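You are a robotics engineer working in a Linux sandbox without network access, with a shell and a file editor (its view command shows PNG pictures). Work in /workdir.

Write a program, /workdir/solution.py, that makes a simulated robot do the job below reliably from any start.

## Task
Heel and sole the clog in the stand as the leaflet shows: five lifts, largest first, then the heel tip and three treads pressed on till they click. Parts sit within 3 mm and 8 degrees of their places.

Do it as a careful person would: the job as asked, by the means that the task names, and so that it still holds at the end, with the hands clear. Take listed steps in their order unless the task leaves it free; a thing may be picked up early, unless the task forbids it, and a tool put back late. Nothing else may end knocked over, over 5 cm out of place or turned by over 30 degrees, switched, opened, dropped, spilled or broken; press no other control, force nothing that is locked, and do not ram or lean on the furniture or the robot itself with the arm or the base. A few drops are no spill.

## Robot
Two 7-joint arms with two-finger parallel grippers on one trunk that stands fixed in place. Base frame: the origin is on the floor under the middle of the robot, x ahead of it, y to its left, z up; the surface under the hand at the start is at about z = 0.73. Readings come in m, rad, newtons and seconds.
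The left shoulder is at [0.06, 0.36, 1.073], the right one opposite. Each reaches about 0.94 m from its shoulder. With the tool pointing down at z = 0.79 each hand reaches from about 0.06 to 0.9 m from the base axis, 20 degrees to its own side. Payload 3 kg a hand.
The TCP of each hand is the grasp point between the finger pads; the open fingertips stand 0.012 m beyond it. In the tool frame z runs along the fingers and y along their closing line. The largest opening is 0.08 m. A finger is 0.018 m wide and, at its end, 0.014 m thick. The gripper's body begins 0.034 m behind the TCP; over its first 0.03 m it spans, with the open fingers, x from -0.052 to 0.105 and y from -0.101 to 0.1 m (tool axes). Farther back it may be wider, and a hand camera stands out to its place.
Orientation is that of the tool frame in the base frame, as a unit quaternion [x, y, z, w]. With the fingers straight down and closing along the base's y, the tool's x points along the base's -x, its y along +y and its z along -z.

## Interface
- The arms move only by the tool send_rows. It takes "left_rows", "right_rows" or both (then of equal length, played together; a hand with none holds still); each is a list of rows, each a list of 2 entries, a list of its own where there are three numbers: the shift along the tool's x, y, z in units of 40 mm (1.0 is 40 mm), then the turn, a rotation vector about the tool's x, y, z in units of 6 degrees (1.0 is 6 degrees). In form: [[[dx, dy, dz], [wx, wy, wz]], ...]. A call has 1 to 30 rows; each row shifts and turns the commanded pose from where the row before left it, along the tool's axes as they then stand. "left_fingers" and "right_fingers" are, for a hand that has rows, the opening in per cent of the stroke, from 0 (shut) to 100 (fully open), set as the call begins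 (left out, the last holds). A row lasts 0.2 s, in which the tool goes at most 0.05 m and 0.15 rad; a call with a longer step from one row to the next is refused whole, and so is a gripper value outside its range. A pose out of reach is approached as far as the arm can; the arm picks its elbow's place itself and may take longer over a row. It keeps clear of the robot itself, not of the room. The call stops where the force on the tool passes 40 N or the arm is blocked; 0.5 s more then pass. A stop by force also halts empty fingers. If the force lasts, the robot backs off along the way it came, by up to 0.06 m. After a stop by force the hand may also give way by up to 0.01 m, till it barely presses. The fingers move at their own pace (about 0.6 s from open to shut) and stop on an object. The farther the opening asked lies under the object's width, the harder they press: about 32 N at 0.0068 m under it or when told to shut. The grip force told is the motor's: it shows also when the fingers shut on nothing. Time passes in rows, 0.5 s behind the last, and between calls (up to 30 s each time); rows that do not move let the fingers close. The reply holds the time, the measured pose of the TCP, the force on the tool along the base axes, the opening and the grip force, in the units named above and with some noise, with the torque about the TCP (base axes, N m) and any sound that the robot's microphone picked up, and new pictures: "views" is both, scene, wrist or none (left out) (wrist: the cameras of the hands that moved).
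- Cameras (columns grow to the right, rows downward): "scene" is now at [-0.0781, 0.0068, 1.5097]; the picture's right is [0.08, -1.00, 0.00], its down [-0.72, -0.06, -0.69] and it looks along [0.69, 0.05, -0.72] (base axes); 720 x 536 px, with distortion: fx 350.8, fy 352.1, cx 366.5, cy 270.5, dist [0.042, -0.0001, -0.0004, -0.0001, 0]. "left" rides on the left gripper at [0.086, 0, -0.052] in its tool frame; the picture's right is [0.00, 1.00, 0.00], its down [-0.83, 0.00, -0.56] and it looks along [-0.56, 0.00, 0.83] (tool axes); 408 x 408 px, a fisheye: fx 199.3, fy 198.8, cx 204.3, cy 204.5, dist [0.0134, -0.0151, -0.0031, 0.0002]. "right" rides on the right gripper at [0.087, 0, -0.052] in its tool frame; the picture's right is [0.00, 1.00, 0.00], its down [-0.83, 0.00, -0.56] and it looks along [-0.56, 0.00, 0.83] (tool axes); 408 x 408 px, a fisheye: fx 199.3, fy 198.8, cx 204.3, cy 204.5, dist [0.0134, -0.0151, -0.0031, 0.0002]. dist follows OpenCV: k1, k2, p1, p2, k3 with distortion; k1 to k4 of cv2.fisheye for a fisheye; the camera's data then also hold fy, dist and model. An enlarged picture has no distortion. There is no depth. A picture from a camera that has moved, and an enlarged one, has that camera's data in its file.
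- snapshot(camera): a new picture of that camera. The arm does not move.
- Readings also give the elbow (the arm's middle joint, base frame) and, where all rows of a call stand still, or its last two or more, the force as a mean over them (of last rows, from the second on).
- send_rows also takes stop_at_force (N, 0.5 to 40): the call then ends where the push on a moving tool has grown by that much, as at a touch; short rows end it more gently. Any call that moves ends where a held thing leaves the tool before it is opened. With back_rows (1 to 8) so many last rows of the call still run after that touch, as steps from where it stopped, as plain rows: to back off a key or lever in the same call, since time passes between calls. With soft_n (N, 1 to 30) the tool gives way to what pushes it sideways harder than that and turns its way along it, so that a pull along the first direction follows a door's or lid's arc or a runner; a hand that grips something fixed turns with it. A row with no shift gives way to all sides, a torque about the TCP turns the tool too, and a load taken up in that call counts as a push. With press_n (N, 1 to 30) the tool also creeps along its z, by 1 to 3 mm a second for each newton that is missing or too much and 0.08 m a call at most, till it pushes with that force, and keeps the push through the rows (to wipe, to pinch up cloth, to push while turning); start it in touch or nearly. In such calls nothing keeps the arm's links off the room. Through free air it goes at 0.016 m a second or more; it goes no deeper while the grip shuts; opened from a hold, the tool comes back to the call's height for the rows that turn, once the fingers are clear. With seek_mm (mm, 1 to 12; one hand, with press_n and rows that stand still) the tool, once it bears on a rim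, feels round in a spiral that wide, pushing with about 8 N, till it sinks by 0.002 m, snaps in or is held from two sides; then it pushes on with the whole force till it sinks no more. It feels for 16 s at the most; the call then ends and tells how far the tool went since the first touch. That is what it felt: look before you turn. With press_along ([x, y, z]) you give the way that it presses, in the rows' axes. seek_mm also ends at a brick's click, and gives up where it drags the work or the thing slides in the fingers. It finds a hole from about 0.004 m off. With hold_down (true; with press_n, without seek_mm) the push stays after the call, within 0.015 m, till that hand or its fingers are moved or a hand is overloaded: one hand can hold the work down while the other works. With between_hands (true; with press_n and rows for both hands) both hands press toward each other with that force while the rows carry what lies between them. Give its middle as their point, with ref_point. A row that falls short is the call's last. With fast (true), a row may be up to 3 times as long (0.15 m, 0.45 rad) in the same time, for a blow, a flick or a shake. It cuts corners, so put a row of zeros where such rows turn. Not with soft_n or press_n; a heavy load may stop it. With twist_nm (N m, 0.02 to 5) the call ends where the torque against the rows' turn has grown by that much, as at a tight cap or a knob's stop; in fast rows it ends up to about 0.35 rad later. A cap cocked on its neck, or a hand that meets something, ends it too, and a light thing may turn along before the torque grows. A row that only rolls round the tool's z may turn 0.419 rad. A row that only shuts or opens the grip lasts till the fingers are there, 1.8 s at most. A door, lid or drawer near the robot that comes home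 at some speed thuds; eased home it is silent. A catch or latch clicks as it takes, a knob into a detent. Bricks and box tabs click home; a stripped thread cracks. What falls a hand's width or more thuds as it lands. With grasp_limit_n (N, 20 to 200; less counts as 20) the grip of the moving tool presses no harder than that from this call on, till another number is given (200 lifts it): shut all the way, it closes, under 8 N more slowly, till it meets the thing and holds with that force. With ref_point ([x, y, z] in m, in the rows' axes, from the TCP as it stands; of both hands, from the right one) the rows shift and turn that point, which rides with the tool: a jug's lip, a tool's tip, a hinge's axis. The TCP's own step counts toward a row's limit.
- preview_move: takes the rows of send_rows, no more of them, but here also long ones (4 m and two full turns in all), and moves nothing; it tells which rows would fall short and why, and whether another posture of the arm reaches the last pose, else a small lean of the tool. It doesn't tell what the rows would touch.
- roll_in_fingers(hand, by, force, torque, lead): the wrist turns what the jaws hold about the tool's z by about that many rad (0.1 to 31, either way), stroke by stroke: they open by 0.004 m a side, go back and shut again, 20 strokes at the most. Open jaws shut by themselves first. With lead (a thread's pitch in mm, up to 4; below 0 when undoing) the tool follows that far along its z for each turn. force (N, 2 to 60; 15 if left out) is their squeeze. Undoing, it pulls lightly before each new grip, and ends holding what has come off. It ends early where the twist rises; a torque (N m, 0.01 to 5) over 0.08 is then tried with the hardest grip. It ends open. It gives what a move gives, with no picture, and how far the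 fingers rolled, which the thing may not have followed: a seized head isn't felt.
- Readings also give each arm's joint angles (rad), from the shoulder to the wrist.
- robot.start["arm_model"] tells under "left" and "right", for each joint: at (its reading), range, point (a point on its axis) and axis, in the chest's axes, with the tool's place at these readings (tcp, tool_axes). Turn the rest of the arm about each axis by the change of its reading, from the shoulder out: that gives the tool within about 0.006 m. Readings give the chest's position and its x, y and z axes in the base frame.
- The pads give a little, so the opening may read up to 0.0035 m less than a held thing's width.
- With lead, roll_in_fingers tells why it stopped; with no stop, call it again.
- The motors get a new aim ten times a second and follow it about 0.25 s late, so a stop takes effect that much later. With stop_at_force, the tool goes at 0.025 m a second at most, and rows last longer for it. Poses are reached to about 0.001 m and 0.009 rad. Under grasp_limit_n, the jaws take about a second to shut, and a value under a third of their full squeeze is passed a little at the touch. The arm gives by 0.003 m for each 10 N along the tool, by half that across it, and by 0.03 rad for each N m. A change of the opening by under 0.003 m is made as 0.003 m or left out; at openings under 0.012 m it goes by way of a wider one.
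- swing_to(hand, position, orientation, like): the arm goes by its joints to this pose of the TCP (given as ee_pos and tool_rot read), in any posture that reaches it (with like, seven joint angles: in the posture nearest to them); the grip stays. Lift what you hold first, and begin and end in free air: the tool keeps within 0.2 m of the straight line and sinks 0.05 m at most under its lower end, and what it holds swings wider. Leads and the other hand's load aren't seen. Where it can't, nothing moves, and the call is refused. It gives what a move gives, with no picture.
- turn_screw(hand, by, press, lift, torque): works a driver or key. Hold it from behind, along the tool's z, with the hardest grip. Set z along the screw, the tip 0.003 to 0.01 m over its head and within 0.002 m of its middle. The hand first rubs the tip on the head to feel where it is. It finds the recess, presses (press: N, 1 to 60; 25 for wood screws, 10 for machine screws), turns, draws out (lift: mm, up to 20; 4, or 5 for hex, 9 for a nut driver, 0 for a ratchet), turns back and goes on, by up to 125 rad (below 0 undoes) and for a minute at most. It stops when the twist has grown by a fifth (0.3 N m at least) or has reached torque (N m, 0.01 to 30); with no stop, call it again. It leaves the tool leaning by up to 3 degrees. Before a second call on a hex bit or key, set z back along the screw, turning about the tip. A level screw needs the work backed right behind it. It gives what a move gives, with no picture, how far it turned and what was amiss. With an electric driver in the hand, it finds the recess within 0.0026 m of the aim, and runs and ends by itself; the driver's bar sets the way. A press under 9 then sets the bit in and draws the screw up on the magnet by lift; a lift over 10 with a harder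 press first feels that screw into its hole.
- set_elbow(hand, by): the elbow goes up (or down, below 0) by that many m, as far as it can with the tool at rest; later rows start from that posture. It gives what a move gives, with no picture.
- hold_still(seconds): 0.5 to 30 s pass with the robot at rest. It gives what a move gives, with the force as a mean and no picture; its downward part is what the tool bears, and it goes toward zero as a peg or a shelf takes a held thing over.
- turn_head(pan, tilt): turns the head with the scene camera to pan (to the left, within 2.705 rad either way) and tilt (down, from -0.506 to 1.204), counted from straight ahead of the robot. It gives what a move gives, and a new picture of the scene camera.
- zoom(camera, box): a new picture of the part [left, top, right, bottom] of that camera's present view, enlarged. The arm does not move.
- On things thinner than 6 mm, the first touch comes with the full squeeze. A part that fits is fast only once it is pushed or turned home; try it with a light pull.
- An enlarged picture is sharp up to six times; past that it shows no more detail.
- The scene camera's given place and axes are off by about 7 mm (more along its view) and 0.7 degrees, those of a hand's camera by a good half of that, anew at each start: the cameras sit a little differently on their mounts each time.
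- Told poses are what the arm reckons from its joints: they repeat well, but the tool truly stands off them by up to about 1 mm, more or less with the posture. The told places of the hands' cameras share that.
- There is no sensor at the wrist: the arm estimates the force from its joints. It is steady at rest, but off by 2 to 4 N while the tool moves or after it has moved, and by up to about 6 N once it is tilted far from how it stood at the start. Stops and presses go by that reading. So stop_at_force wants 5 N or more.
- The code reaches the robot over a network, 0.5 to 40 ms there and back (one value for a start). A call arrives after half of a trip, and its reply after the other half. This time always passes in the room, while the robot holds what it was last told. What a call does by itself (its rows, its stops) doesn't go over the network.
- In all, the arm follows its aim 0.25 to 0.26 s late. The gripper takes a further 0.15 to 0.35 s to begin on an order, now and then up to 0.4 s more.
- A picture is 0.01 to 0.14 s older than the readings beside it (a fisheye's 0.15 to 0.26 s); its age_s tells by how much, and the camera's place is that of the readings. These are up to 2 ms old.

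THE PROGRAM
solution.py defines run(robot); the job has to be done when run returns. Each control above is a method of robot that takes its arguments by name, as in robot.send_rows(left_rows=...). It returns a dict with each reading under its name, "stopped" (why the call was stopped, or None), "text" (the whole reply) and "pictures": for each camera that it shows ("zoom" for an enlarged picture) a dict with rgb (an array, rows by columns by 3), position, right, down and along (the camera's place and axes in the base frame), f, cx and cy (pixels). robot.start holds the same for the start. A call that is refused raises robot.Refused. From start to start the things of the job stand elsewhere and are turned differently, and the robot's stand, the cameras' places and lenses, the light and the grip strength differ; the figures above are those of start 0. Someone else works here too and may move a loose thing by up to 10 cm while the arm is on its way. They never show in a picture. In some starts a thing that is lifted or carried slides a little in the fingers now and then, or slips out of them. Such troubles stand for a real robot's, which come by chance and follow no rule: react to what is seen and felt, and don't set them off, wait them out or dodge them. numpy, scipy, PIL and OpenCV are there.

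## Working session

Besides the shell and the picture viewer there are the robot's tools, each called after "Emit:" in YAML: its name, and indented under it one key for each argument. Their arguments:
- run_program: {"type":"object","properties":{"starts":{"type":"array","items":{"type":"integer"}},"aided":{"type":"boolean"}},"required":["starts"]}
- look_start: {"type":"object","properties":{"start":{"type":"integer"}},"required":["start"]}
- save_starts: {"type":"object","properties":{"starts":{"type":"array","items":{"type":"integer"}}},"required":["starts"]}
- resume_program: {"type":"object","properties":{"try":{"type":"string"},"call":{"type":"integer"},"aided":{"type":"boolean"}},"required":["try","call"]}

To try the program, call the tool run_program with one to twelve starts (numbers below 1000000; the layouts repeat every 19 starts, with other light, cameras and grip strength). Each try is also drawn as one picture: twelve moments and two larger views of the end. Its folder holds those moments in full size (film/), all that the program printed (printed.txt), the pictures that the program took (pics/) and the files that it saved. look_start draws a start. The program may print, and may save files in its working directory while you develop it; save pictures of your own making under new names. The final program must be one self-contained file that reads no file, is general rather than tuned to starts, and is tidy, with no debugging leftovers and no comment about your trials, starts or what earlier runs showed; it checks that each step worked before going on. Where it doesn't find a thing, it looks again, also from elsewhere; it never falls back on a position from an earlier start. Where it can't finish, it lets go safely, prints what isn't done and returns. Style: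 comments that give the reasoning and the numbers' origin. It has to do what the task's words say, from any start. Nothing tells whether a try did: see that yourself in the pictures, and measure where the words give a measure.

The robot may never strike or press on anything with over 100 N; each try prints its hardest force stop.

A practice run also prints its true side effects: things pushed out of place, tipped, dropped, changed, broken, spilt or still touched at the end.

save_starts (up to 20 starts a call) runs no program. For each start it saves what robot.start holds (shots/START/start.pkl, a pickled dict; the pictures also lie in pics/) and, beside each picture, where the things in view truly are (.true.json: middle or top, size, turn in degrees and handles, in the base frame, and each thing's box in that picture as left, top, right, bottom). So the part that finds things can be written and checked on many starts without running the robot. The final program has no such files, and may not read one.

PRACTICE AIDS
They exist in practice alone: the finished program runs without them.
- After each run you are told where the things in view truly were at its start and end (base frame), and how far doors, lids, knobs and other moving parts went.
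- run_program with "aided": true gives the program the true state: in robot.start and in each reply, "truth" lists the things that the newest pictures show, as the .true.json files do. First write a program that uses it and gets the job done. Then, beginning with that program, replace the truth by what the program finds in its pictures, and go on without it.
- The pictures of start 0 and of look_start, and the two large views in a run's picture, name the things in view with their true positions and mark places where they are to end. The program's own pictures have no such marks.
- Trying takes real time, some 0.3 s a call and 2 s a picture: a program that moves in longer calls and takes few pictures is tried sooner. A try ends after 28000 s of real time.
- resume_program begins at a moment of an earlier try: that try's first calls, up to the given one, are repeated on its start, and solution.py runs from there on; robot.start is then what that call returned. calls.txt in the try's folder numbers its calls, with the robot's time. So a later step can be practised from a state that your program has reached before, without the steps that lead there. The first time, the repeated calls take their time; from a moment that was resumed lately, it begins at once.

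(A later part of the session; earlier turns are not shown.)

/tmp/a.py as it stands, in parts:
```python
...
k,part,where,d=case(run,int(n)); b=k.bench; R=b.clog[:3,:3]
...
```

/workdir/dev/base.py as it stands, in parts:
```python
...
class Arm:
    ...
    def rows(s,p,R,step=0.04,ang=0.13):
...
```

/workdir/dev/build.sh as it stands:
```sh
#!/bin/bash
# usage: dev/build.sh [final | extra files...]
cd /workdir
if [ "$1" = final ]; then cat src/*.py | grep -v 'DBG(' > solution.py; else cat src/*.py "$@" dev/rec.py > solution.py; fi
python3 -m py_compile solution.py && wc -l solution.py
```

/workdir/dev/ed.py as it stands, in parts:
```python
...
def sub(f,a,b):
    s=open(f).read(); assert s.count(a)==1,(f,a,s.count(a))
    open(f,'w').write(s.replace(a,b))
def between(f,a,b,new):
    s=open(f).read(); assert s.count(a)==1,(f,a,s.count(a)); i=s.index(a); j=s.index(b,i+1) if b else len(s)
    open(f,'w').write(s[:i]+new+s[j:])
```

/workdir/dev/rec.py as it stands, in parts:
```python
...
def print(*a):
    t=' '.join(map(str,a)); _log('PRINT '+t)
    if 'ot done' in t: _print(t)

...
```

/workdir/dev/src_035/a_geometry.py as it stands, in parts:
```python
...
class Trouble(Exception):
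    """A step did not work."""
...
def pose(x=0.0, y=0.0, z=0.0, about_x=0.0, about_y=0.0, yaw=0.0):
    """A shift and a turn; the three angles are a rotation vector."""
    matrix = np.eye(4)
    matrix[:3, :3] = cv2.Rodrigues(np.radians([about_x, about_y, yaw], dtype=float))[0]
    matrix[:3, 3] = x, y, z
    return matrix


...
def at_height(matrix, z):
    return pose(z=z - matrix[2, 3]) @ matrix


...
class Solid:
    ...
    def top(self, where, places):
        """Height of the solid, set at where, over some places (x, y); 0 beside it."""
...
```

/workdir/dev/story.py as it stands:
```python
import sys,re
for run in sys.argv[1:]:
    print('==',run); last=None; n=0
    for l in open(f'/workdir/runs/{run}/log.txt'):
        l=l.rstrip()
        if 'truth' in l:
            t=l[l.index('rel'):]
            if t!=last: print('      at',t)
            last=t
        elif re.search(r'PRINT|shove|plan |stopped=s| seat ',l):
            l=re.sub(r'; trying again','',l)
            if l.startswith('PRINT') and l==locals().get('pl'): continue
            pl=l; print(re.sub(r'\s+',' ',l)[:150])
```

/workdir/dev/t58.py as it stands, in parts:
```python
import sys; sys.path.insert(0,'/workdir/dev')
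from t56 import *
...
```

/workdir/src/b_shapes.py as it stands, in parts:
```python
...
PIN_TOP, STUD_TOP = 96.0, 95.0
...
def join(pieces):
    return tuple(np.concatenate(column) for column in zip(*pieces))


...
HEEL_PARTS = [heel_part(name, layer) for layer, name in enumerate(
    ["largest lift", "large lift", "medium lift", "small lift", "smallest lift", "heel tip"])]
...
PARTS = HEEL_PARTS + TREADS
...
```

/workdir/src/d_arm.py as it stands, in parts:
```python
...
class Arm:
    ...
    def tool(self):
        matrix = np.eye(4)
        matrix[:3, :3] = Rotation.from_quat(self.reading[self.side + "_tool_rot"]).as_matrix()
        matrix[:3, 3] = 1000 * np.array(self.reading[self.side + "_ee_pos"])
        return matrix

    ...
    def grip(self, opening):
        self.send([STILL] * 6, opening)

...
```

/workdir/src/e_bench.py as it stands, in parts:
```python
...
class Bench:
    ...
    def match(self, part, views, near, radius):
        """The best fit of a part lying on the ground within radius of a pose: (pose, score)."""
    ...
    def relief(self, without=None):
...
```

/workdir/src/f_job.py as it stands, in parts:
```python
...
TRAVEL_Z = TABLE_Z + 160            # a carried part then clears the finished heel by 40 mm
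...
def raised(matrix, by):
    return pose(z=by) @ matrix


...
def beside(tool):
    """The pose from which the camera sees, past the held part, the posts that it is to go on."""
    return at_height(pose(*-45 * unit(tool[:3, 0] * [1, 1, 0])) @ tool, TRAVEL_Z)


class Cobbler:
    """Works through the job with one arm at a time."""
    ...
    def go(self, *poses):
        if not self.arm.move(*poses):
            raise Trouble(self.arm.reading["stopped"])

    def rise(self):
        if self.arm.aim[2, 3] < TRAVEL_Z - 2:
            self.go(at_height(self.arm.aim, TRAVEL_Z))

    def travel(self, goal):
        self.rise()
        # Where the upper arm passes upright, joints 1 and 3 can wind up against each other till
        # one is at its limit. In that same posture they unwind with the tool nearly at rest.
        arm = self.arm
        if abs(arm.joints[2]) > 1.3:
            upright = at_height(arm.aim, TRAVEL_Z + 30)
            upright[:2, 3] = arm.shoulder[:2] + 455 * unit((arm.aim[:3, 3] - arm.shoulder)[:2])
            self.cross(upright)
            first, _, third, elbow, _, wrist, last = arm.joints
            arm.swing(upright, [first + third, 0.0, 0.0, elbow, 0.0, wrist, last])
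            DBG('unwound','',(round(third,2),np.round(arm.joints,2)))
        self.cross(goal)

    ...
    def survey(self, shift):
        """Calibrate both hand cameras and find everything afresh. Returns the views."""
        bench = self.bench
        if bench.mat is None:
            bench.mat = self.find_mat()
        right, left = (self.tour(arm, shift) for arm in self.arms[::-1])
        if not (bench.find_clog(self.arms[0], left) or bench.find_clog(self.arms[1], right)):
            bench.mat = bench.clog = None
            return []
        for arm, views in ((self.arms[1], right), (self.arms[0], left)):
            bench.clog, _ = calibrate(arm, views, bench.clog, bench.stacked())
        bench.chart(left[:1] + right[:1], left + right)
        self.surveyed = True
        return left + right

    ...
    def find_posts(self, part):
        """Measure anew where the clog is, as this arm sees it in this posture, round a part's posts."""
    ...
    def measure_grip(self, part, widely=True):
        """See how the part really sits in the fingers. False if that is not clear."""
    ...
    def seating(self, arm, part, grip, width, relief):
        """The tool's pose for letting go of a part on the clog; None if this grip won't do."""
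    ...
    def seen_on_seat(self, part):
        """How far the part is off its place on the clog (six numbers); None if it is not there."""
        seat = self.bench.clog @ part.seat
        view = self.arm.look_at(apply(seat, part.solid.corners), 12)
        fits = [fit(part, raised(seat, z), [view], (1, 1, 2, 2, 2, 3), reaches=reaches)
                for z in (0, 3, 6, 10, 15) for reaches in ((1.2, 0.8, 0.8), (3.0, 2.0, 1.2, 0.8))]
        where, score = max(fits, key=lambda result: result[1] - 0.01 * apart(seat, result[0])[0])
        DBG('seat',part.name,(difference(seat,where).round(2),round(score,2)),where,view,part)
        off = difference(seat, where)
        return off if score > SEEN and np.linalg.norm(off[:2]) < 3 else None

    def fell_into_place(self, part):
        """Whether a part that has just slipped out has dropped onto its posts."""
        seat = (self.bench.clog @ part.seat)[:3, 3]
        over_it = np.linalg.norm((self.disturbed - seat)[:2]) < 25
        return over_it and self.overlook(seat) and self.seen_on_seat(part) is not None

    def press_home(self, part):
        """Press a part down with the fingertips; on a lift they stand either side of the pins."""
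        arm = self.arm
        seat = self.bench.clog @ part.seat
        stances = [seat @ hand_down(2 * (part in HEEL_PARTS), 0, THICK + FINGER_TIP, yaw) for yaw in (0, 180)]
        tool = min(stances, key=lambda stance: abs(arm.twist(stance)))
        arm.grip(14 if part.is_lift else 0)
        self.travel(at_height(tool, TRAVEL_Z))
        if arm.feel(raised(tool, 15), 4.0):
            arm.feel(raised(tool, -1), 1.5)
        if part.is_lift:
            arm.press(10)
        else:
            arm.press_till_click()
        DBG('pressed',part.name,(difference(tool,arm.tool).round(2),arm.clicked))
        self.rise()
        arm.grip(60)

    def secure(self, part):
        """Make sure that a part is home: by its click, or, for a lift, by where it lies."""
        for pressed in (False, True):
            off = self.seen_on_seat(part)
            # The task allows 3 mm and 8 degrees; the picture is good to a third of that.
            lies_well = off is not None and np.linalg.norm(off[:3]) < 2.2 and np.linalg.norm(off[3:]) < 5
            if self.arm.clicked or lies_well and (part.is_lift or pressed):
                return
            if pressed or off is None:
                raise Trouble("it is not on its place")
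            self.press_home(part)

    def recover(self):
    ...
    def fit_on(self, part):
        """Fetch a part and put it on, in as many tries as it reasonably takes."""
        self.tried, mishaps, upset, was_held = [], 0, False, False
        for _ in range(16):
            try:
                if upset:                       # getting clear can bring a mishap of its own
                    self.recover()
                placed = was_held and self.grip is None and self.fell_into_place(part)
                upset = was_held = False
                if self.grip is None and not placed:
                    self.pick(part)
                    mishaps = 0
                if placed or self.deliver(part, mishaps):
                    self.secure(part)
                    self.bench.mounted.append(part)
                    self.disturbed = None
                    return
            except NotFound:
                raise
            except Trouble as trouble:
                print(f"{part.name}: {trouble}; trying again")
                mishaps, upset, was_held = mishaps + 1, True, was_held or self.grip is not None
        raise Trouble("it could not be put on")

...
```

Emit:
run_program:
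  starts: [91,92]
  aided: true

```text
start 91: the program ran to its end; ended at 1070 s after 486 calls; force stops 0; side effects: none; picture: runs/039_start91/film.png
truly, at the start (base frame, m): largest heel lift middle [0.662, 0.138, 0.741], turned -82.0 degrees; large heel lift middle [0.504, 0.264, 0.741], turned 39.0 degrees; medium heel lift middle [0.49, 0.073, 0.739], turned -2.0 degrees; small heel lift middle [0.695, 0.008, 0.741], turned -29.0 degrees; smallest heel lift middle [0.71, 0.254, 0.741], turned 57.0 degrees; black heel tip middle [0.733, -0.101, 0.741], turned 36.0 degrees; ball tread middle [0.404, -0.171, 0.735], turned 16.0 degrees; front tread middle [0.485, -0.417, 0.739], turned -126.0 degrees; toe plate middle [0.601, -0.318, 0.741], turned 169.0 degrees; unfinished wooden clog middle [0.575, -0.07, 0.792], turned -90.0 degrees; finished wooden clog middle [0.702, -0.295, 0.778], turned -90.0 degrees; iron shoe stand middle [0.575, -0.07, 0.774], turned -90.0 degrees; teal work mat middle [0.63, -0.07, 0.733], turned -90.0 degrees
truly, at the end (base frame, m): largest heel lift middle [0.577, 0.02, 0.781], turned -90.0 degrees; large heel lift middle [0.576, 0.019, 0.791], turned -90.0 degrees; medium heel lift middle [0.576, 0.018, 0.801], turned -90.0 degrees; small heel lift middle [0.576, 0.018, 0.811], turned -90.0 degrees; smallest heel lift middle [0.576, 0.016, 0.821], turned -90.0 degrees; black heel tip middle [0.576, 0.015, 0.832], turned -90.0 degrees; ball tread middle [0.576, -0.098, 0.831], turned -90.0 degrees; front tread middle [0.576, -0.132, 0.831], turned -90.0 degrees; toe plate middle [0.576, -0.166, 0.831], turned -90.0 degrees; finished wooden clog middle [0.702, -0.295, 0.778], turned -90.0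 degrees; green shorts middle [0.746, 0.462, 0.763], its own corners (two of the hem, then the upper outer ends) [[0.7, 0.473, 0.731], [0.709, 0.344, 0.731], [0.814, 0.344, 0.736], [0.839, 0.493, 0.732]], the middle of its top edge [0.766, 0.387, 0.731], 18% lying open

start 92: the program ran to its end; ended at 1144 s after 501 calls; force stops 0; side effects: none; picture: runs/039_start92/film.png
truly, at the start (base frame, m): largest heel lift middle [0.719, 0.202, 0.741], turned 100.0 degrees; large heel lift middle [0.611, 0.257, 0.741], turned -122.0 degrees; medium heel lift middle [0.49, 0.278, 0.74], turned 117.0 degrees; small heel lift middle [0.705, 0.1, 0.741], turned -96.0 degrees; smallest heel lift middle [0.731, 0.311, 0.741], turned -115.0 degrees; black heel tip middle [0.75, -0.034, 0.741], turned 171.0 degrees; ball tread middle [0.458, -0.205, 0.735], turned 143.0 degrees; front tread middle [0.517, -0.392, 0.739], turned -180.0 degrees; toe plate middle [0.621, -0.432, 0.735], turned -103.0 degrees; unfinished wooden clog middle [0.575, -0.02, 0.792], turned -90.0 degrees; iron shoe stand middle [0.575, -0.02, 0.774], turned -90.0 degrees; teal work mat middle [0.63, -0.02, 0.733], turned -90.0 degrees; finished wooden clog middle [0.702, -0.245, 0.778], turned -90.0 degrees
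truly, at the end (base frame, m): largest heel lift middle [0.575, 0.07, 0.781], turned -90.0 degrees; large heel lift middle [0.575, 0.069, 0.791], turned -90.0 degrees; medium heel lift middle [0.575, 0.068, 0.801], turned -90.0 degrees; small heel lift middle [0.575, 0.068, 0.811], turned -90.0 degrees; smallest heel lift middle [0.575, 0.066, 0.821], turned -90.0 degrees; black heel tip middle [0.575, 0.065, 0.832], turned -89.0 degrees; ball tread middle [0.576, -0.048, 0.831], turned -90.0 degrees; front tread middle [0.576, -0.082, 0.831], turned -90.0 degrees; toe plate middle [0.576, -0.116, 0.831], turned -89.0 degrees; green shorts middle [0.746, 0.513, 0.763], its own corners (two of the hem, then the upper outer ends) [[0.7, 0.523, 0.731], [0.709, 0.394, 0.731], [0.813, 0.395, 0.736], [0.839, 0.543, 0.732]], the middle of its top edge [0.766, 0.437, 0.731], 18% lying open
```

```bash
cd /workdir && cat > dev/t59.py <<'EOF'
import sys,re
for run in sys.argv[1:]:
    print('==',run); tag=None; rows={}
    for l in open(f'/workdir/runs/{run}/log.txt'):
        m=re.match(r'\[\d+\] P (\w+) (\w+)',l)
        if m: tag=m.groups(); continue
        m=re.match(r'\[(\d+)\] seat (.*?) \(\(\[(.*)\]\), (.*)\)',l)
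        if m and tag:
            v=[float(x) for x in m.group(3).split(',')]
            rows.setdefault((m.group(2),tag[0]),[]).append('%s:%.2f xy%.1f z%.1f'%(tag[1][:4],float(m.group(4)),(v[0]**2+v[1]**2)**.5,v[2])); tag=None
    for k,v in rows.items(): print('%-13s %-6s'%k,' | '.join(v))
EOF
python3 dev/t59.py 039_start91 039_start92
```

```text
== 039_start91
largest lift  ABSENT over:0.56 xy0.5 z-0.8 | 90:0.32 xy1.8 z-0.1 | 180:0.39 xy1.5 z-1.3 | 270:0.33 xy1.2 z-2.2
largest lift  THERE  over:0.86 xy0.5 z-0.5 | 90:0.90 xy0.8 z-0.7 | 180:0.80 xy0.9 z0.5 | 270:0.85 xy0.7 z-0.2
large lift    ABSENT over:0.83 xy0.5 z-1.6 | 90:0.60 xy0.9 z-0.6 | 180:0.58 xy2.5 z2.1 | 270:0.52 xy1.1 z-0.2
large lift    THERE  over:0.89 xy1.4 z0.3 | 90:0.91 xy1.5 z0.3 | 180:0.90 xy0.8 z0.8 | 270:0.91 xy0.5 z0.5
medium lift   ABSENT over:0.83 xy0.9 z-1.0 | 90:0.49 xy0.9 z-0.9 | 180:0.46 xy3.4 z2.6 | 270:0.37 xy2.5 z1.6
medium lift   THERE  over:0.90 xy0.6 z1.4 | 90:0.93 xy1.1 z-0.1 | 180:0.90 xy0.6 z-0.0 | 270:0.93 xy0.3 z0.0
small lift    ABSENT over:0.73 xy0.5 z-1.9 | 90:0.44 xy1.1 z-2.7 | 180:0.50 xy3.8 z3.7 | 270:0.46 xy2.9 z3.1
small lift    THERE  over:0.87 xy0.3 z-0.2 | 90:0.93 xy0.6 z-0.0 | 180:0.94 xy1.1 z0.1 | 270:0.95 xy0.7 z0.4
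smallest lift ABSENT over:0.78 xy0.9 z-1.8 | 90:0.41 xy1.4 z-2.5 | 180:0.44 xy3.8 z5.0 | 270:0.37 xy1.9 z0.2
smallest lift THERE  over:0.91 xy0.9 z-1.1 | 90:0.91 xy0.7 z-0.0 | 180:0.92 xy0.5 z-0.5 | 270:0.93 xy0.4 z-0.6
heel tip      ABSENT over:0.70 xy0.7 z-0.3 | 90:0.45 xy1.4 z-2.7 | 180:0.54 xy3.6 z2.6 | 270:0.50 xy1.8 z-0.8
heel tip      THERE  over:0.89 xy1.2 z-0.1 | 0:0.94 xy0.8 z1.6 | 90:0.97 xy0.9 z0.6 | 270:1.00 xy1.3 z0.6
toe plate     ABSENT over:0.08 xy1.0 z0.7 | 0:0.09 xy0.7 z-0.4 | 90:0.14 xy1.8 z0.5 | 270:0.12 xy0.2 z1.0
toe plate     THERE  over:0.91 xy0.2 z-0.7 | 0:0.89 xy0.8 z-0.6 | 90:0.91 xy0.8 z-1.1 | 270:0.91 xy1.1 z0.1
ball tread    ABSENT over:0.05 xy0.3 z0.2 | 0:0.18 xy1.7 z3.5 | 90:0.15 xy0.4 z2.0 | 270:0.15 xy0.8 z2.2
ball tread    THERE  over:0.87 xy0.3 z-0.7 | 0:0.84 xy0.8 z-0.3 | 90:0.96 xy0.4 z0.1 | 270:0.91 xy1.2 z0.0
front tread   ABSENT over:0.40 xy1.5 z14.4 | 0:0.30 xy0.9 z-2.6 | 90:0.38 xy4.6 z9.8 | 270:0.32 xy1.2 z2.5
front tread   THERE  over:0.96 xy0.5 z-0.8 | 0:0.75 xy0.5 z-0.0 | 90:0.90 xy0.4 z-0.3 | 270:0.94 xy0.8 z0.1
== 039_start92
largest lift  ABSENT over:0.51 xy0.3 z-0.8 | 90:0.30 xy2.1 z0.3 | 180:0.45 xy2.6 z-1.6 | 270:0.32 xy2.2 z-0.6
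largest lift  THERE  over:0.77 xy0.6 z0.5 | 90:0.84 xy0.7 z-0.0 | 180:0.81 xy1.1 z0.1 | 270:0.85 xy0.7 z0.3
large lift    ABSENT over:0.79 xy0.9 z-1.5 | 90:0.42 xy1.1 z1.5 | 180:0.41 xy2.7 z2.2 | 270:0.49 xy1.4 z-3.0
large lift    THERE  over:0.92 xy0.8 z-0.1 | 90:0.91 xy0.6 z0.2 | 180:0.90 xy1.0 z0.5 | 270:0.89 xy0.8 z0.4
medium lift   ABSENT over:0.82 xy0.5 z-1.2 | 90:0.59 xy1.1 z-2.9 | 180:0.44 xy3.0 z2.0 | 270:0.63 xy1.1 z-4.3
medium lift   THERE  over:0.80 xy0.2 z1.3 | 90:0.91 xy0.5 z0.1 | 180:0.83 xy0.4 z0.4 | 270:0.92 xy0.7 z0.3
small lift    ABSENT over:0.71 xy0.4 z1.7 | 90:0.48 xy1.2 z-2.9 | 180:0.44 xy3.4 z2.6 | 270:0.61 xy1.3 z-4.9
small lift    THERE  over:0.88 xy0.5 z0.2 | 90:0.92 xy0.3 z0.1 | 180:0.94 xy0.9 z0.3 | 270:0.92 xy1.1 z0.5
smallest lift ABSENT over:0.70 xy0.5 z1.6 | 90:0.45 xy2.2 z-2.7 | 180:0.41 xy4.1 z4.1 | 270:0.59 xy1.2 z-5.3
smallest lift THERE  over:0.91 xy0.8 z-0.5 | 90:0.90 xy0.6 z-0.1 | 180:0.91 xy0.1 z-0.4 | 270:0.89 xy0.6 z-0.1
heel tip      ABSENT over:0.70 xy0.5 z-0.2 | 90:0.71 xy0.8 z-6.6 | 180:0.43 xy4.3 z4.7 | 270:0.76 xy1.0 z-6.5
heel tip      THERE  over:0.87 xy1.1 z2.8 | 0:0.95 xy1.7 z1.1 | 90:0.83 xy2.3 z2.9 | 270:0.95 xy1.1 z0.8
toe plate     ABSENT over:0.03 xy0.1 z-0.1 | 0:0.09 xy0.4 z-0.3 | 90:0.13 xy0.7 z1.3 | 270:0.13 xy1.1 z0.9
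toe plate     THERE  over:0.89 xy0.3 z-0.5 | 0:0.88 xy0.9 z-0.1 | 90:0.84 xy0.4 z-0.8 | 270:0.92 xy1.6 z0.2
ball tread    ABSENT over:0.02 xy0.2 z-0.2 | 0:0.17 xy2.2 z3.7 | 90:0.15 xy0.0 z1.6 | 270:0.15 xy0.8 z3.8
ball tread    THERE  over:0.73 xy0.3 z-1.1 | 0:0.68 xy0.8 z-0.7 | 90:0.89 xy0.5 z-0.4 | 270:0.80 xy1.0 z-0.4
front tread   ABSENT over:0.40 xy2.0 z18.0 | 0:0.26 xy0.4 z-2.6 | 90:0.33 xy4.5 z9.7 | 270:0.30 xy1.6 z2.8
front tread   THERE  over:0.94 xy0.8 z-0.4 | 0:0.72 xy0.3 z0.1 | 90:0.88 xy0.8 z0.2 | 270:0.92 xy0.3 z0.3
```

```bash
cd /workdir && grep -h ' pressed ' runs/*/log.txt | tail -12 | cut -c1-140; cat > /tmp/e3.py <<'EOF'
import sys; sys.path.insert(0,'/workdir/dev')
from ed import *
sub(J,'''        """How far the part is off its place on the clog (six numbers); None if it is not there."""
''','''        """How far the part is off its place on the clog (six numbers); None if it is not there.

        The hand has to be over it, so that the camera looks at a slant: from straight above, the
        lift below looks just the same."""
''')
sub(J,'''np.linalg.norm(off[:2]) < 3 else None''','''np.linalg.norm(off[:2]) < 3 and off[2] > -3 else None''')
between(J,'''    def fell_into_place(self, part):''','''    def press_home(self, part):''','''    def fell_into_place(self, part):
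        """Whether a part that has left the hand over its place is seen, and then felt, to lie there."""
        over_it = self.surveyed and np.linalg.norm((self.arm.tool - self.bench.clog @ part.seat)[:2, 3]) < 25
        return over_it and self.seen_on_seat(part) is not None and self.press_home(part)

''')
sub(J,'''        """Press a part down with the fingertips; on a lift they stand either side of the pins."""
''','''        """Press a part down with the fingertips; on a lift they stand either side of the pins.

        Returns whether they have stopped at the height of its top."""
''')
sub(J,'''        self.rise()
        arm.grip(60)
''','''        felt = abs(arm.tool[2, 3] - tool[2, 3]) < 3
        self.rise()
        arm.grip(60)
        return felt
''')
sub(J,'''            if pressed or off is None:
                raise Trouble("it is not on its place")
            self.press_home(part)
''','''            if pressed or off is None or not self.press_home(part):
                raise Trouble("it is not on its place")
''')
sub(J,'''        self.tried, mishaps, upset, was_held = [], 0, False, False
''','''        self.tried, mishaps, upset = [], 0, False
        for arm in self.arms:
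            arm.clicked = False
''')
sub(J,'''                placed = was_held and self.grip is None and self.fell_into_place(part)
                upset = was_held = False
''','''                placed = upset and self.grip is None and mishaps < 4 and self.fell_into_place(part)
                upset = False
''')
sub(J,'''                mishaps, upset, was_held = mishaps + 1, True, was_held or self.grip is not None
''','''                mishaps, upset = mishaps + 1, True
''')
sub(J,'''        bench = self.bench
        if bench.mat is None:
''','''        bench, self.surveyed = self.bench, False
        if bench.mat is None:
''')
EOF
python3 /tmp/e3.py && dev/build.sh && sed -n '/def seen_on_seat/,/def work/p' src/f_job.py | grep -v DBG
```

```text
[431] pressed front tread (([-0.06, -0.32, -0.28,  0.27, -0.1 ,  0.14]), True)
2100 solution.py
    def seen_on_seat(self, part):
        """How far the part is off its place on the clog (six numbers); None if it is not there.

        The hand has to be over it, so that the camera looks at a slant: from straight above, the
        lift below looks just the same."""
        seat = self.bench.clog @ part.seat
        view = self.arm.look_at(apply(seat, part.solid.corners), 12)
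        fits = [fit(part, raised(seat, z), [view], (1, 1, 2, 2, 2, 3), reaches=reaches)
                for z in (0, 3, 6, 10, 15) for reaches in ((1.2, 0.8, 0.8), (3.0, 2.0, 1.2, 0.8))]
        where, score = max(fits, key=lambda result: result[1] - 0.01 * apart(seat, result[0])[0])
        off = difference(seat, where)
        return off if score > SEEN and np.linalg.norm(off[:2]) < 3 and off[2] > -3 else None

    def fell_into_place(self, part):
        """Whether a part that has left the hand over its place is seen, and then felt, to lie there."""
        over_it = self.surveyed and np.linalg.norm((self.arm.tool - self.bench.clog @ part.seat)[:2, 3]) < 25
        return over_it and self.seen_on_seat(part) is not None and self.press_home(part)

    def press_home(self, part):
        """Press a part down with the fingertips; on a lift they stand either side of the pins.

        Returns whether they have stopped at the height of its top."""
        arm = self.arm
        seat = self.bench.clog @ part.seat
        stances = [seat @ hand_down(2 * (part in HEEL_PARTS), 0, THICK + FINGER_TIP, yaw) for yaw in (0, 180)]
        tool = min(stances, key=lambda stance: abs(arm.twist(stance)))
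        arm.grip(14 if part.is_lift else 0)
        self.travel(at_height(tool, TRAVEL_Z))
        if arm.feel(raised(tool, 15), 4.0):
            arm.feel(raised(tool, -1), 1.5)
        if part.is_lift:
            arm.press(10)
        else:
            arm.press_till_click()
        felt = abs(arm.tool[2, 3] - tool[2, 3]) < 3
        self.rise()
        arm.grip(60)
        return felt

    def secure(self, part):
        """Make sure that a part is home: by its click, or, for a lift, by where it lies."""
        for pressed in (False, True):
            off = self.seen_on_seat(part)
            # The task allows 3 mm and 8 degrees; the picture is good to a third of that.
            lies_well = off is not None and np.linalg.norm(off[:3]) < 2.2 and np.linalg.norm(off[3:]) < 5
            if self.arm.clicked or lies_well and (part.is_lift or pressed):
                return
            if pressed or off is None or not self.press_home(part):
                raise Trouble("it is not on its place")

    def recover(self):
        """After a mishap: keep what is still held, or else open the hand, and get clear."""
        arm = self.arm
        if self.grip is not None:
            arm.grip(0)
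            if arm.opening < EMPTY:
                self.grip = None
        if self.grip is None:
            self.disturbed = arm.tool[:3, 3]
            arm.grip(max(arm.opening + RELEASE, 40))
        self.rise()

    def deliver(self, part, mishaps):
        """Take the held part to the clog. False if it had to be laid down for a new grip instead."""
        if mishaps < 3 and upside_down(self.grip) and not is_steep(self.grip):
            self.turn_over(part)
        if mishaps < 3 and self.mount(part, seek=mishaps > 0):
            return True
        self.set_down(part)
        return False

    def fit_on(self, part):
        """Fetch a part and put it on, in as many tries as it reasonably takes."""
        self.tried, mishaps, upset = [], 0, False
        for arm in self.arms:
            arm.clicked = False
        for _ in range(16):
            try:
                if upset:                       # getting clear can bring a mishap of its own
                    self.recover()
                placed = upset and self.grip is None and mishaps < 4 and self.fell_into_place(part)
                upset = False
                if self.grip is None and not placed:
                    self.pick(part)
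                    mishaps = 0
                if placed or self.deliver(part, mishaps):
                    self.secure(part)
                    self.bench.mounted.append(part)
                    self.disturbed = None
                    return
            except NotFound:
                raise
            except Trouble as trouble:
                print(f"{part.name}: {trouble}; trying again")
                mishaps, upset = mishaps + 1, True
        raise Trouble("it could not be put on")

    def give_up(self, part):
        """Lay down a part that is still held: in a free place, or else on whatever is below it."""
        try:
            self.recover()
            if self.grip is not None:
                self.set_down(part)
        except Trouble:
            if self.grip is not None:
                self.arm.feel(at_height(self.arm.aim, TABLE_Z + FINGER_TIP + TIP_GAP), 3.0)
            self.let_go()
        self.disturbed = None

    def work(self):
```

```bash
cd /workdir && cat > dev/x8.py <<'EOF'


# ---- dev: the fingers are opened right over the posts, to practise the recovery
_mount=Cobbler.mount; _dropped=set()
def _m(k,part,seek):
    b,arm=k.bench,k.arm
    if part.name not in _dropped and k.seating(arm,part,k.grip,arm.opening,b.relief()) is not None:
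        _dropped.add(part.name)
        rng=np.random.default_rng(int(b.clog[0,3]*70+abs(b.clog[1,3])*130)+PARTS.index(part))
        over=(PIN_TOP if part in HEEL_PARTS else STUD_TOP)-part.seat[2,3]
        lifted=lambda by: raised(b.clog@part.seat@k.grip,by)
        k.travel(beside(lifted(0))); k.measure_grip(part); k.find_posts(part)
        h=min(over+rng.choice([2,8,8,25,100]),TRAVEL_Z-lifted(0)[2,3]); d=rng.normal(0,rng.choice([0.3,1.5,4]),2)
        k.go(at_height(pose(*d)@lifted(0),TRAVEL_Z),pose(*d)@lifted(h))
        arm.grip(arm.opening+5)
        raise Trouble('TEST DROP h %.0f d %s'%(h-over,d.round(1)))
    return _mount(k,part,seek)
Cobbler.mount=_m
EOF
dev/build.sh dev/x8.py; sed -i "s/PRINT|shove|plan |stopped=s| seat /PRINT|shove|plan |stopped=s| seat | pressed /" dev/story.py
```

```text
2118 solution.py
```

Emit:
run_program:
  starts: [93,94,95,96]
  aided: true

```text
start 93: the program ran to its end; ended at 1514 s after 309 calls; force stops 0; side effects: none; picture: runs/040_start93/film.png
truly, at the start (base frame, m): largest heel lift middle [0.788, 0.28, 0.741], turned -95.0 degrees; large heel lift middle [0.541, 0.291, 0.74], turned -119.0 degrees; medium heel lift middle [0.535, 0.099, 0.739], turned 6.0 degrees; small heel lift middle [0.717, 0.162, 0.741], turned -128.0 degrees; smallest heel lift middle [0.68, 0.355, 0.741], turned -88.0 degrees; black heel tip middle [0.742, 0.018, 0.741], turned 137.0 degrees; ball tread middle [0.478, -0.08, 0.735], turned -115.0 degrees; front tread middle [0.609, -0.107, 0.741], turned 6.0 degrees; toe plate middle [0.673, -0.095, 0.741], turned 168.0 degrees; unfinished wooden clog middle [0.625, 0.08, 0.792], turned -90.0 degrees; finished wooden clog middle [0.752, -0.145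, 0.778], turned -90.0 degrees; iron shoe stand middle [0.625, 0.08, 0.774], turned -90.0 degrees; teal work mat middle [0.68, 0.08, 0.733], turned -90.0 degrees
truly, at the end (base frame, m): largest heel lift middle [0.438, 0.295, 0.757], turned -138.0 degrees; large heel lift middle [0.541, 0.291, 0.74], turned -119.0 degrees; medium heel lift middle [0.535, 0.099, 0.739], turned 6.0 degrees; small heel lift middle [0.717, 0.162, 0.741], turned -128.0 degrees; smallest heel lift middle [0.68, 0.355, 0.741], turned -88.0 degrees; black heel tip middle [0.742, 0.018, 0.741], turned 137.0 degrees; ball tread middle [0.478, -0.08, 0.735], turned -115.0 degrees; front tread middle [0.609, -0.107, 0.741], turned 6.0 degrees; toe plate middle [0.673, -0.095, 0.741], turned 168.0 degrees
Not done: largest lift, large lift, medium lift, small lift, smallest lift, heel tip, toe plate, ball tread, front tread

start 94: the program ran to its end; ended at 1400 s after 568 calls; force stops 0; side effects: none; picture: runs/040_start94/film.png
truly, at the start (base frame, m): largest heel lift middle [0.66, 0.123, 0.741], turned -82.0 degrees; large heel lift middle [0.558, 0.273, 0.741], turned -45.0 degrees; medium heel lift middle [0.548, 0.141, 0.741], turned -94.0 degrees; small heel lift middle [0.666, -0.051, 0.741], turned 81.0 degrees; smallest heel lift middle [0.773, 0.166, 0.739], turned 0.0 degrees; black heel tip middle [0.743, -0.082, 0.741], turned 64.0 degrees; ball tread middle [0.532, -0.258, 0.741], turned 135.0 degrees; front tread middle [0.56, -0.452, 0.738], turned -150.0 degrees; toe plate middle [0.412, -0.325, 0.735], turned -95.0 degrees; finished wooden clog middle [0.702, -0.295, 0.778], turned -90.0 degrees; unfinished wooden clog middle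 [0.575, -0.07, 0.792], turned -90.0 degrees; iron shoe stand middle [0.575, -0.07, 0.774], turned -90.0 degrees; teal work mat middle [0.63, -0.07, 0.733], turned -90.0 degrees; clog leaflet middle [0.901, -0.122, 0.863], turned -91.0 degrees; green shorts middle [0.746, 0.462, 0.763], its own corners (two of the hem, then the upper outer ends) [[0.7, 0.473, 0.731], [0.709, 0.344, 0.731], [0.814, 0.344, 0.736], [0.839, 0.493, 0.732]], the middle of its top edge [0.766, 0.387, 0.731], 18% lying open
truly, at the end (base frame, m): largest heel lift middle [0.577, 0.021, 0.781], turned -89.0 degrees; large heel lift middle [0.577, 0.02, 0.791], turned -89.0 degrees; medium heel lift middle [0.577, 0.02, 0.801], turned -89.0 degrees; small heel lift middle [0.577, 0.018, 0.811], turned -89.0 degrees; smallest heel lift middle [0.577, 0.017, 0.821], turned -89.0 degrees; black heel tip middle [0.576, 0.016, 0.832], turned -88.0 degrees; ball tread middle [0.577, -0.097, 0.831], turned -90.0 degrees; front tread middle [0.577, -0.131, 0.831], turned -91.0 degrees; toe plate middle [0.577, -0.165, 0.831], turned -90.0 degrees; green shorts middle [0.746, 0.462, 0.763], its own corners (two of the hem, then the upper outer ends) [[0.7, 0.473, 0.731], [0.709, 0.344, 0.731], [0.814, 0.344, 0.736], [0.839, 0.493, 0.732]], the middle of its top edge [0.766, 0.387, 0.731], 18% lying open; finished wooden clog middle [0.702, -0.295, 0.778], turned -90.0 degrees

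start 95: the program ran to its end; ended at 1044 s after 449 calls; force stops 0; side effects: none; picture: runs/040_start95/film.png
truly, at the start (base frame, m): largest heel lift middle [0.71, 0.223, 0.741], turned -82.0 degrees; large heel lift middle [0.543, 0.323, 0.74], turned 98.0 degrees; medium heel lift middle [0.611, 0.227, 0.741], turned -51.0 degrees; small heel lift middle [0.733, 0.031, 0.741], turned -156.0 degrees; smallest heel lift middle [0.741, 0.381, 0.741], turned -8.0 degrees; black heel tip middle [0.783, 0.251, 0.741], turned -10.0 degrees; ball tread middle [0.529, -0.12, 0.738], turned 88.0 degrees; front tread middle [0.665, -0.302, 0.741], turned -161.0 degrees; toe plate middle [0.657, -0.158, 0.741], turned 101.0 degrees; unfinished wooden clog middle [0.625, 0.03, 0.792], turned -90.0 degrees; iron shoe stand middle [0.625, 0.03, 0.774], turned -90.0 degrees; finished wooden clog middle [0.752, -0.195, 0.778], turned -90.0 degrees; teal work mat middle [0.68, 0.03, 0.733], turned -90.0 degrees
truly, at the end (base frame, m): largest heel lift middle [0.627, 0.12, 0.781], turned -90.0 degrees; large heel lift middle [0.627, 0.119, 0.791], turned -90.0 degrees; medium heel lift middle [0.627, 0.119, 0.801], turned -90.0 degrees; small heel lift middle [0.627, 0.117, 0.811], turned -90.0 degrees; smallest heel lift middle [0.626, 0.117, 0.821], turned -90.0 degrees; black heel tip middle [0.626, 0.115, 0.832], turned -90.0 degrees; ball tread middle [0.626, 0.002, 0.831], turned -91.0 degrees; front tread middle [0.626, -0.032, 0.831], turned -90.0 degrees; toe plate middle [0.627, -0.066, 0.831], turned -90.0 degrees

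start 96: the program ran to its end; ended at 1324 s after 543 calls; force stops 0; side effects: none; picture: runs/040_start96/film.png
truly, at the start (base frame, m): largest heel lift middle [0.768, -0.061, 0.741], turned -97.0 degrees; large heel lift middle [0.844, 0.18, 0.741], turned -163.0 degrees; medium heel lift middle [0.661, 0.057, 0.741], turned -174.0 degrees; small heel lift middle [0.846, -0.083, 0.741], turned -94.0 degrees; smallest heel lift middle [0.631, 0.2, 0.741], turned 40.0 degrees; black heel tip middle [0.792, -0.167, 0.741], turned 70.0 degrees; ball tread middle [0.537, -0.363, 0.735], turned -131.0 degrees; front tread middle [0.651, -0.488, 0.74], turned -130.0 degrees; toe plate middle [0.678, -0.361, 0.741], turned -174.0 degrees; unfinished wooden clog middle [0.675, -0.12, 0.792], turned -90.0 degrees; iron shoe stand middle [0.675, -0.12, 0.774], turned -90.0 degrees
truly, at the end (base frame, m): largest heel lift middle [0.677, -0.029, 0.781], turned -90.0 degrees; large heel lift middle [0.677, -0.03, 0.791], turned -90.0 degrees; medium heel lift middle [0.676, -0.03, 0.801], turned -90.0 degrees; small heel lift middle [0.676, -0.031, 0.811], turned -90.0 degrees; smallest heel lift middle [0.676, -0.032, 0.821], turned -90.0 degrees; black heel tip middle [0.677, -0.034, 0.832], turned -91.0 degrees; ball tread middle [0.676, -0.147, 0.831], turned -90.0 degrees; front tread middle [0.676, -0.181, 0.831], turned -91.0 degrees; toe plate middle [0.676, -0.215, 0.831], turned -90.0 degrees
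```

```bash
cd /workdir; python3 dev/story.py 040_start93 | cut -c1-130 | head -30; for s in 94 95 96; do python3 dev/story.py 040_start$s | grep -v ' plan \|stopped=' | sed -E 's/\(\(\[([^,]*),([^,]*),([^,]*),[^]]*\]\),/\1\2\3 |/; s/PRINT //; s/TEST DROP//' | awk '/ h [0-9]/{printf "\n"} {printf "%s ; ", $0}' | sed -E 's/ +/ /g; s/(largest|large|medium|small|smallest) lift/L/2g; s/(heel tip|toe plate|ball tread|front tread)/P/2g' | cut -c1-330; echo; done
```

```text
== 040_start93
      at rel [-201.  162.    4.] tilt 0
[33] plan largest lift ('left', 'cost', 6, 'yaw', -90, 'tilt', 0, 66, 0, ([-1.5, 0. , 14.5]))
 [40] send_rows: stopped=stopped in row 4 (left hand): the held thing left the tool; the commanded pose is now the measured one he
PRINT largest lift: stopped in row 4 (left hand): the held thing left the tool; the commanded pose is now the measured one
      at rel [-203.  162.    4.] tilt 0
[56] plan largest lift ('left', 'cost', 10, 'yaw', 90, 'tilt', 10, 66, 0, ([-1.5, -1.8, 15.9]))
PRINT largest lift: TEST DROP h 42 d [-2. 3.9]
[72] seat largest lift (([ 0.55, 0.1 , -0.61, 0.5 , -1.09, 5.01]), 0.29)
      at rel [-215. -187.   20.] tilt 90
      at rel [-215. -188.   18.] tilt 90
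      at rel [-215. -188.   20.] tilt 90
      at rel [-215. -187.   19.] tilt 90
PRINT largest lift: it is not to be seen
PRINT Not done: largest lift, large lift, medium lift, small lift, smallest lift, heel tip, toe plate, ball tread, front tread
== 040_start94 ; at rel [-194. 83. 4.] tilt 0 ; 
largest lift: h 2 d [2.2 0.3] ; [49] seat L -2.06 1.04 -0.53 | 0.44) ; at rel [-78. 68. 10.] tilt 170 ; at rel [ -23. -167. -1.] tilt 180 ; L: stopped in row 4 (left hand): the held thing left the tool; the commanded pose is now the measured one ; [148] seat L -0.05 0.48 -0.01 | 0.84) ; at rel [-342. -17. 4.] tilt 0 ; 
large lift: h 8 d [-0.9 1.2] ; [173] seat L -0.04 0.68 0.45 | 0.9) ; [178] pressed L -0.35 0.28 -0.12 | False) ; [181] seat L 0.32 1.05 0.04 | 0.91) ; at rel [-212. -27. 4.] tilt 0 ; 
medium lift: h 25 d [0.1 0.5] ; [203] seat L -0.39 0.34 0.31 | 0.84) ; [208] pressed L -0.82 0.55 -0.4 | False) ; [211] seat L -0.33 0.58 0.87 | 0.88) ; at rel [-20. 90. 4.] tilt 0 ; L: stopped in row 5 (right hand): the held thing left the tool; the commanded pose is now the measured one ; [235] seat L -1.01 0.69 -7.06 | 0.59) 
smallest lift: h 8 d [-1.8 1.1] ; [329] seat L -3.83 -0.05 2.81 | 0.42) ; at rel [-169. -115. -1.] tilt 180 ; [366] seat L -0.27 0.55 0.15 | 0.94) ; at rel [ 11. 167. 4.] tilt 0 ; at rel [ -4. -163. -1.] tilt 0 ; 
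heel tip: h 8 d [-0.8 -0.3] ; [410] seat P -0.39 0.04 1.87 | 0.95) ; [415] pressed P -0.16 -1.41 -0.71 | True) ; [419] seat P -0.08 -0.29 1.49 | 0.86) ; at rel [ 256. -162. -2.] tilt 0 ; P: stopped in row 4 (right hand): the held thing left the tool; the commanded pose is now the measured one ; at rel [ 263. -158. -2.] tilt 0 ; 
toe plate: h 8 d [ 0.9 -0.5] ; [468] seat P 0.11 -0.05 0.7 | 0.93) ; [473] pressed P -0.63 -0.59 0.14 | True) ; [477] seat P -0.49 -0.13 -1.19 | 0.82) ; at rel [190. -42. 4.] tilt 0 ; 
ball tread: h 8 d [ 0.1 -0.2] ; [501] seat P -0.04 0.04 1.02 | 0.9) ; [506] pressed P 0.02 -0.23 -0.01 | True) ; [510] seat P -1.26 0.2 -0.91 | 0.8) ; at rel [383. -14. 1.] tilt 7 ; 
front tread: h 2 d [-0.2 -0.3] ; at rel [ -2. -167. -1.] tilt 0 ; [567] seat P -0.26 0.84 0.05 | 0.62) ; Done: all nine parts are on the clog. ; 

== 040_start95 ; at rel [-194. 85. 4.] tilt 0 ; 
largest lift: h 25 d [-2.8 -1.1] ; [49] seat L -2.27 -0.43 -1.37 | 0.45) ; at rel [ -93. -133. -1.] tilt 180 ; [85] seat L -0.02 0.16 -0.29 | 0.9) ; at rel [-293. -82. 4.] tilt 9 ; 
large lift: h 8 d [-0.3 0.2] ; [108] seat L 0.42 -0.46 -0.27 | 0.9) ; [113] pressed L -0.48 0.42 0.27 | False) ; [117] seat L 0.39 0.63 0.34 | 0.9) ; at rel [-198. -14. 5.] tilt 0 ; 
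medium lift: h 2 d [-0.2 -0.4] ; [139] seat L -0.62 0.04 0.34 | 0.87) ; [144] pressed L -0.35 1.16 -0.05 | False) ; [148] seat L -0.4 0.37 0.19 | 0.88) ; at rel [ -2. 108. 5.] tilt 0 ; 
small lift: h 2 d [ 1.1 -1.2] ; [170] seat L 0.6 0.26 0.81 | 0.89) ; [175] pressed L 0.21 0.8 0.15 | False) ; [179] seat L 0.24 0.31 1.1 | 0.85) ; at rel [-352. 116. 6.] tilt 0 ; 
smallest lift: h 8 d [2.7 0.4] ; [202] seat L -1.61 0.06 -2.92 | 0.37) ; at rel [-89. 62. 19.] tilt 43 ; at rel [ -40. -158. -1.] tilt 0 ; [264] seat L -0.23 -0.05 -0.24 | 0.93) ; at rel [-222. 157. 6.] tilt 0 ; 
heel tip: h 25 d [2.4 2.5] ; [286] seat P -2.13 -0.74 1.22 | 0.36) ; at rel [-88. 5. 100.] tilt 17 ; [331] seat P 0.04 0.17 0.95 | 0.97) ; at rel [187. 32. 4.] tilt 0 ; at rel [ 79. -175. -1.] tilt 0 ; 
toe plate: h 25 d [-0.1 -0.3] ; [375] seat P -0.04 -0.68 0.1 | 0.94) ; [380] pressed P -0.25 -0.16 0.06 | True) ; [384] seat P -1.53 0.29 -1.54 | 0.82) ; at rel [149. -96. 1.] tilt 7 ; 
ball tread: h 8 d [0.5 0.8] ; [408] seat P 0.2 -0.24 1.01 | 0.96) ; [413] pressed P -1.4 -1.53 -0.04 | True) ; [417] seat P -1.34 0.33 -0.82 | 0.78) ; at rel [331. 40. 4.] tilt 0 ; 
front tread: h 8 d [ 0.2 -0.2] ; [439] seat P -0.49 0.16 0.48 | 0.74) ; [444] pressed P -0.16 -0.89 -0.28 | True) ; [448] seat P -0.73 0.26 -0.55 | 0.62) ; Done: all nine parts are on the clog. ; 

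== 040_start96 ; at rel [-59. 92. 4.] tilt 0 ; 
largest lift: h 25 d [-1.8 -2.5] ; [52] seat L 0.05 1.48 7.93 | 0.36) ; at rel [-156. -126. -1.] tilt 0 ; [90] seat L 0.07 0.08 0.47 | 0.87) ; at rel [-300. 169. 5.] tilt 0 ; at rel [-230. 114. 5.] tilt 0 ; 
large lift: h 44 d [ 0.2 -0.2] ; [129] seat L -0.13 0.36 0.54 | 0.92) ; [134] pressed L -0.22 0.3 -0.13 | False) ; [138] seat L 0.36 1.12 0.63 | 0.89) ; at rel [-178. -14. 5.] tilt 0 ; L: it has moved ; at rel [-190. 80. 5.] tilt 0 ; 
medium lift: h 2 d [0.7 1.3] ; [180] seat L 0.14 -0.02 0.37 | 0.88) ; [185] pressed L -0.77 0.46 -0.45 | False) ; [189] seat L 0.24 0.15 0.37 | 0.86) ; at rel [-37. 170. 5.] tilt 0 ; at rel [ -8. -165. -0.] tilt 0 ; 
small lift: h 25 d [-0.2 0.2] ; [231] seat L -0.04 0.04 0.66 | 0.92) ; [236] pressed L 0.03 -1.01 -0.32 | False) ; [240] seat L -0.22 0.21 0.64 | 0.93) ; at rel [-320. -45. 6.] tilt 0 ; 
smallest lift: h 8 d [-2.3 -3.8] ; [264] seat L -3.34 1.12 5.24 | 0.46) ; at rel [-102. -61. 11.] tilt 18 ; [308] seat L -0.26 -0.19 0.16 | 0.95) ; at rel [ 46. 118. 5.] tilt 0 ; at rel [ 8. -164. -1.] tilt 0 ; 
heel tip: h 41 d [0.3 0.2] ; [352] seat P 0.49 0.55 1.96 | 0.98) ; [357] pressed P -0.59 -0.52 -0.89 | True) ; [361] seat P -0.55 0.52 0.87 | 0.96) ; at rel [242. 4. 5.] tilt 0 ; P: stopped in row 3 (right hand): the held thing left the tool; the commanded pose is now the measured one ; at rel [239. -0. 5.] tilt 0 ; 
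toe plate: h 8 d [-0.2 -2.3] ; [409] seat P 2.16 -0.07 2.45 | 0.35) ; at rel [111. 2. 97.] tilt 12 ; P: it sits on top of its posts ; [479] seat P -0.49 0.31 -0.77 | 0.92) ; at rel [ 245. -136. -1.] tilt 0 ; 
ball tread: h 8 d [0.2 0.7] ; [501] seat P 0.52 -0.34 1.18 | 0.93) ; [506] pressed P -0.23 -0.67 -0.34 | True) ; [510] seat P -0.52 0.19 -0.26 | 0.91) ; at rel [369. -22. 4.] tilt 10 ; 
front tread: h 2 d [3.3 1.8] ; [542] seat P -0.61 1.19 0.26 | 0.75) ; Done: all nine parts are on the clog. ; 
```

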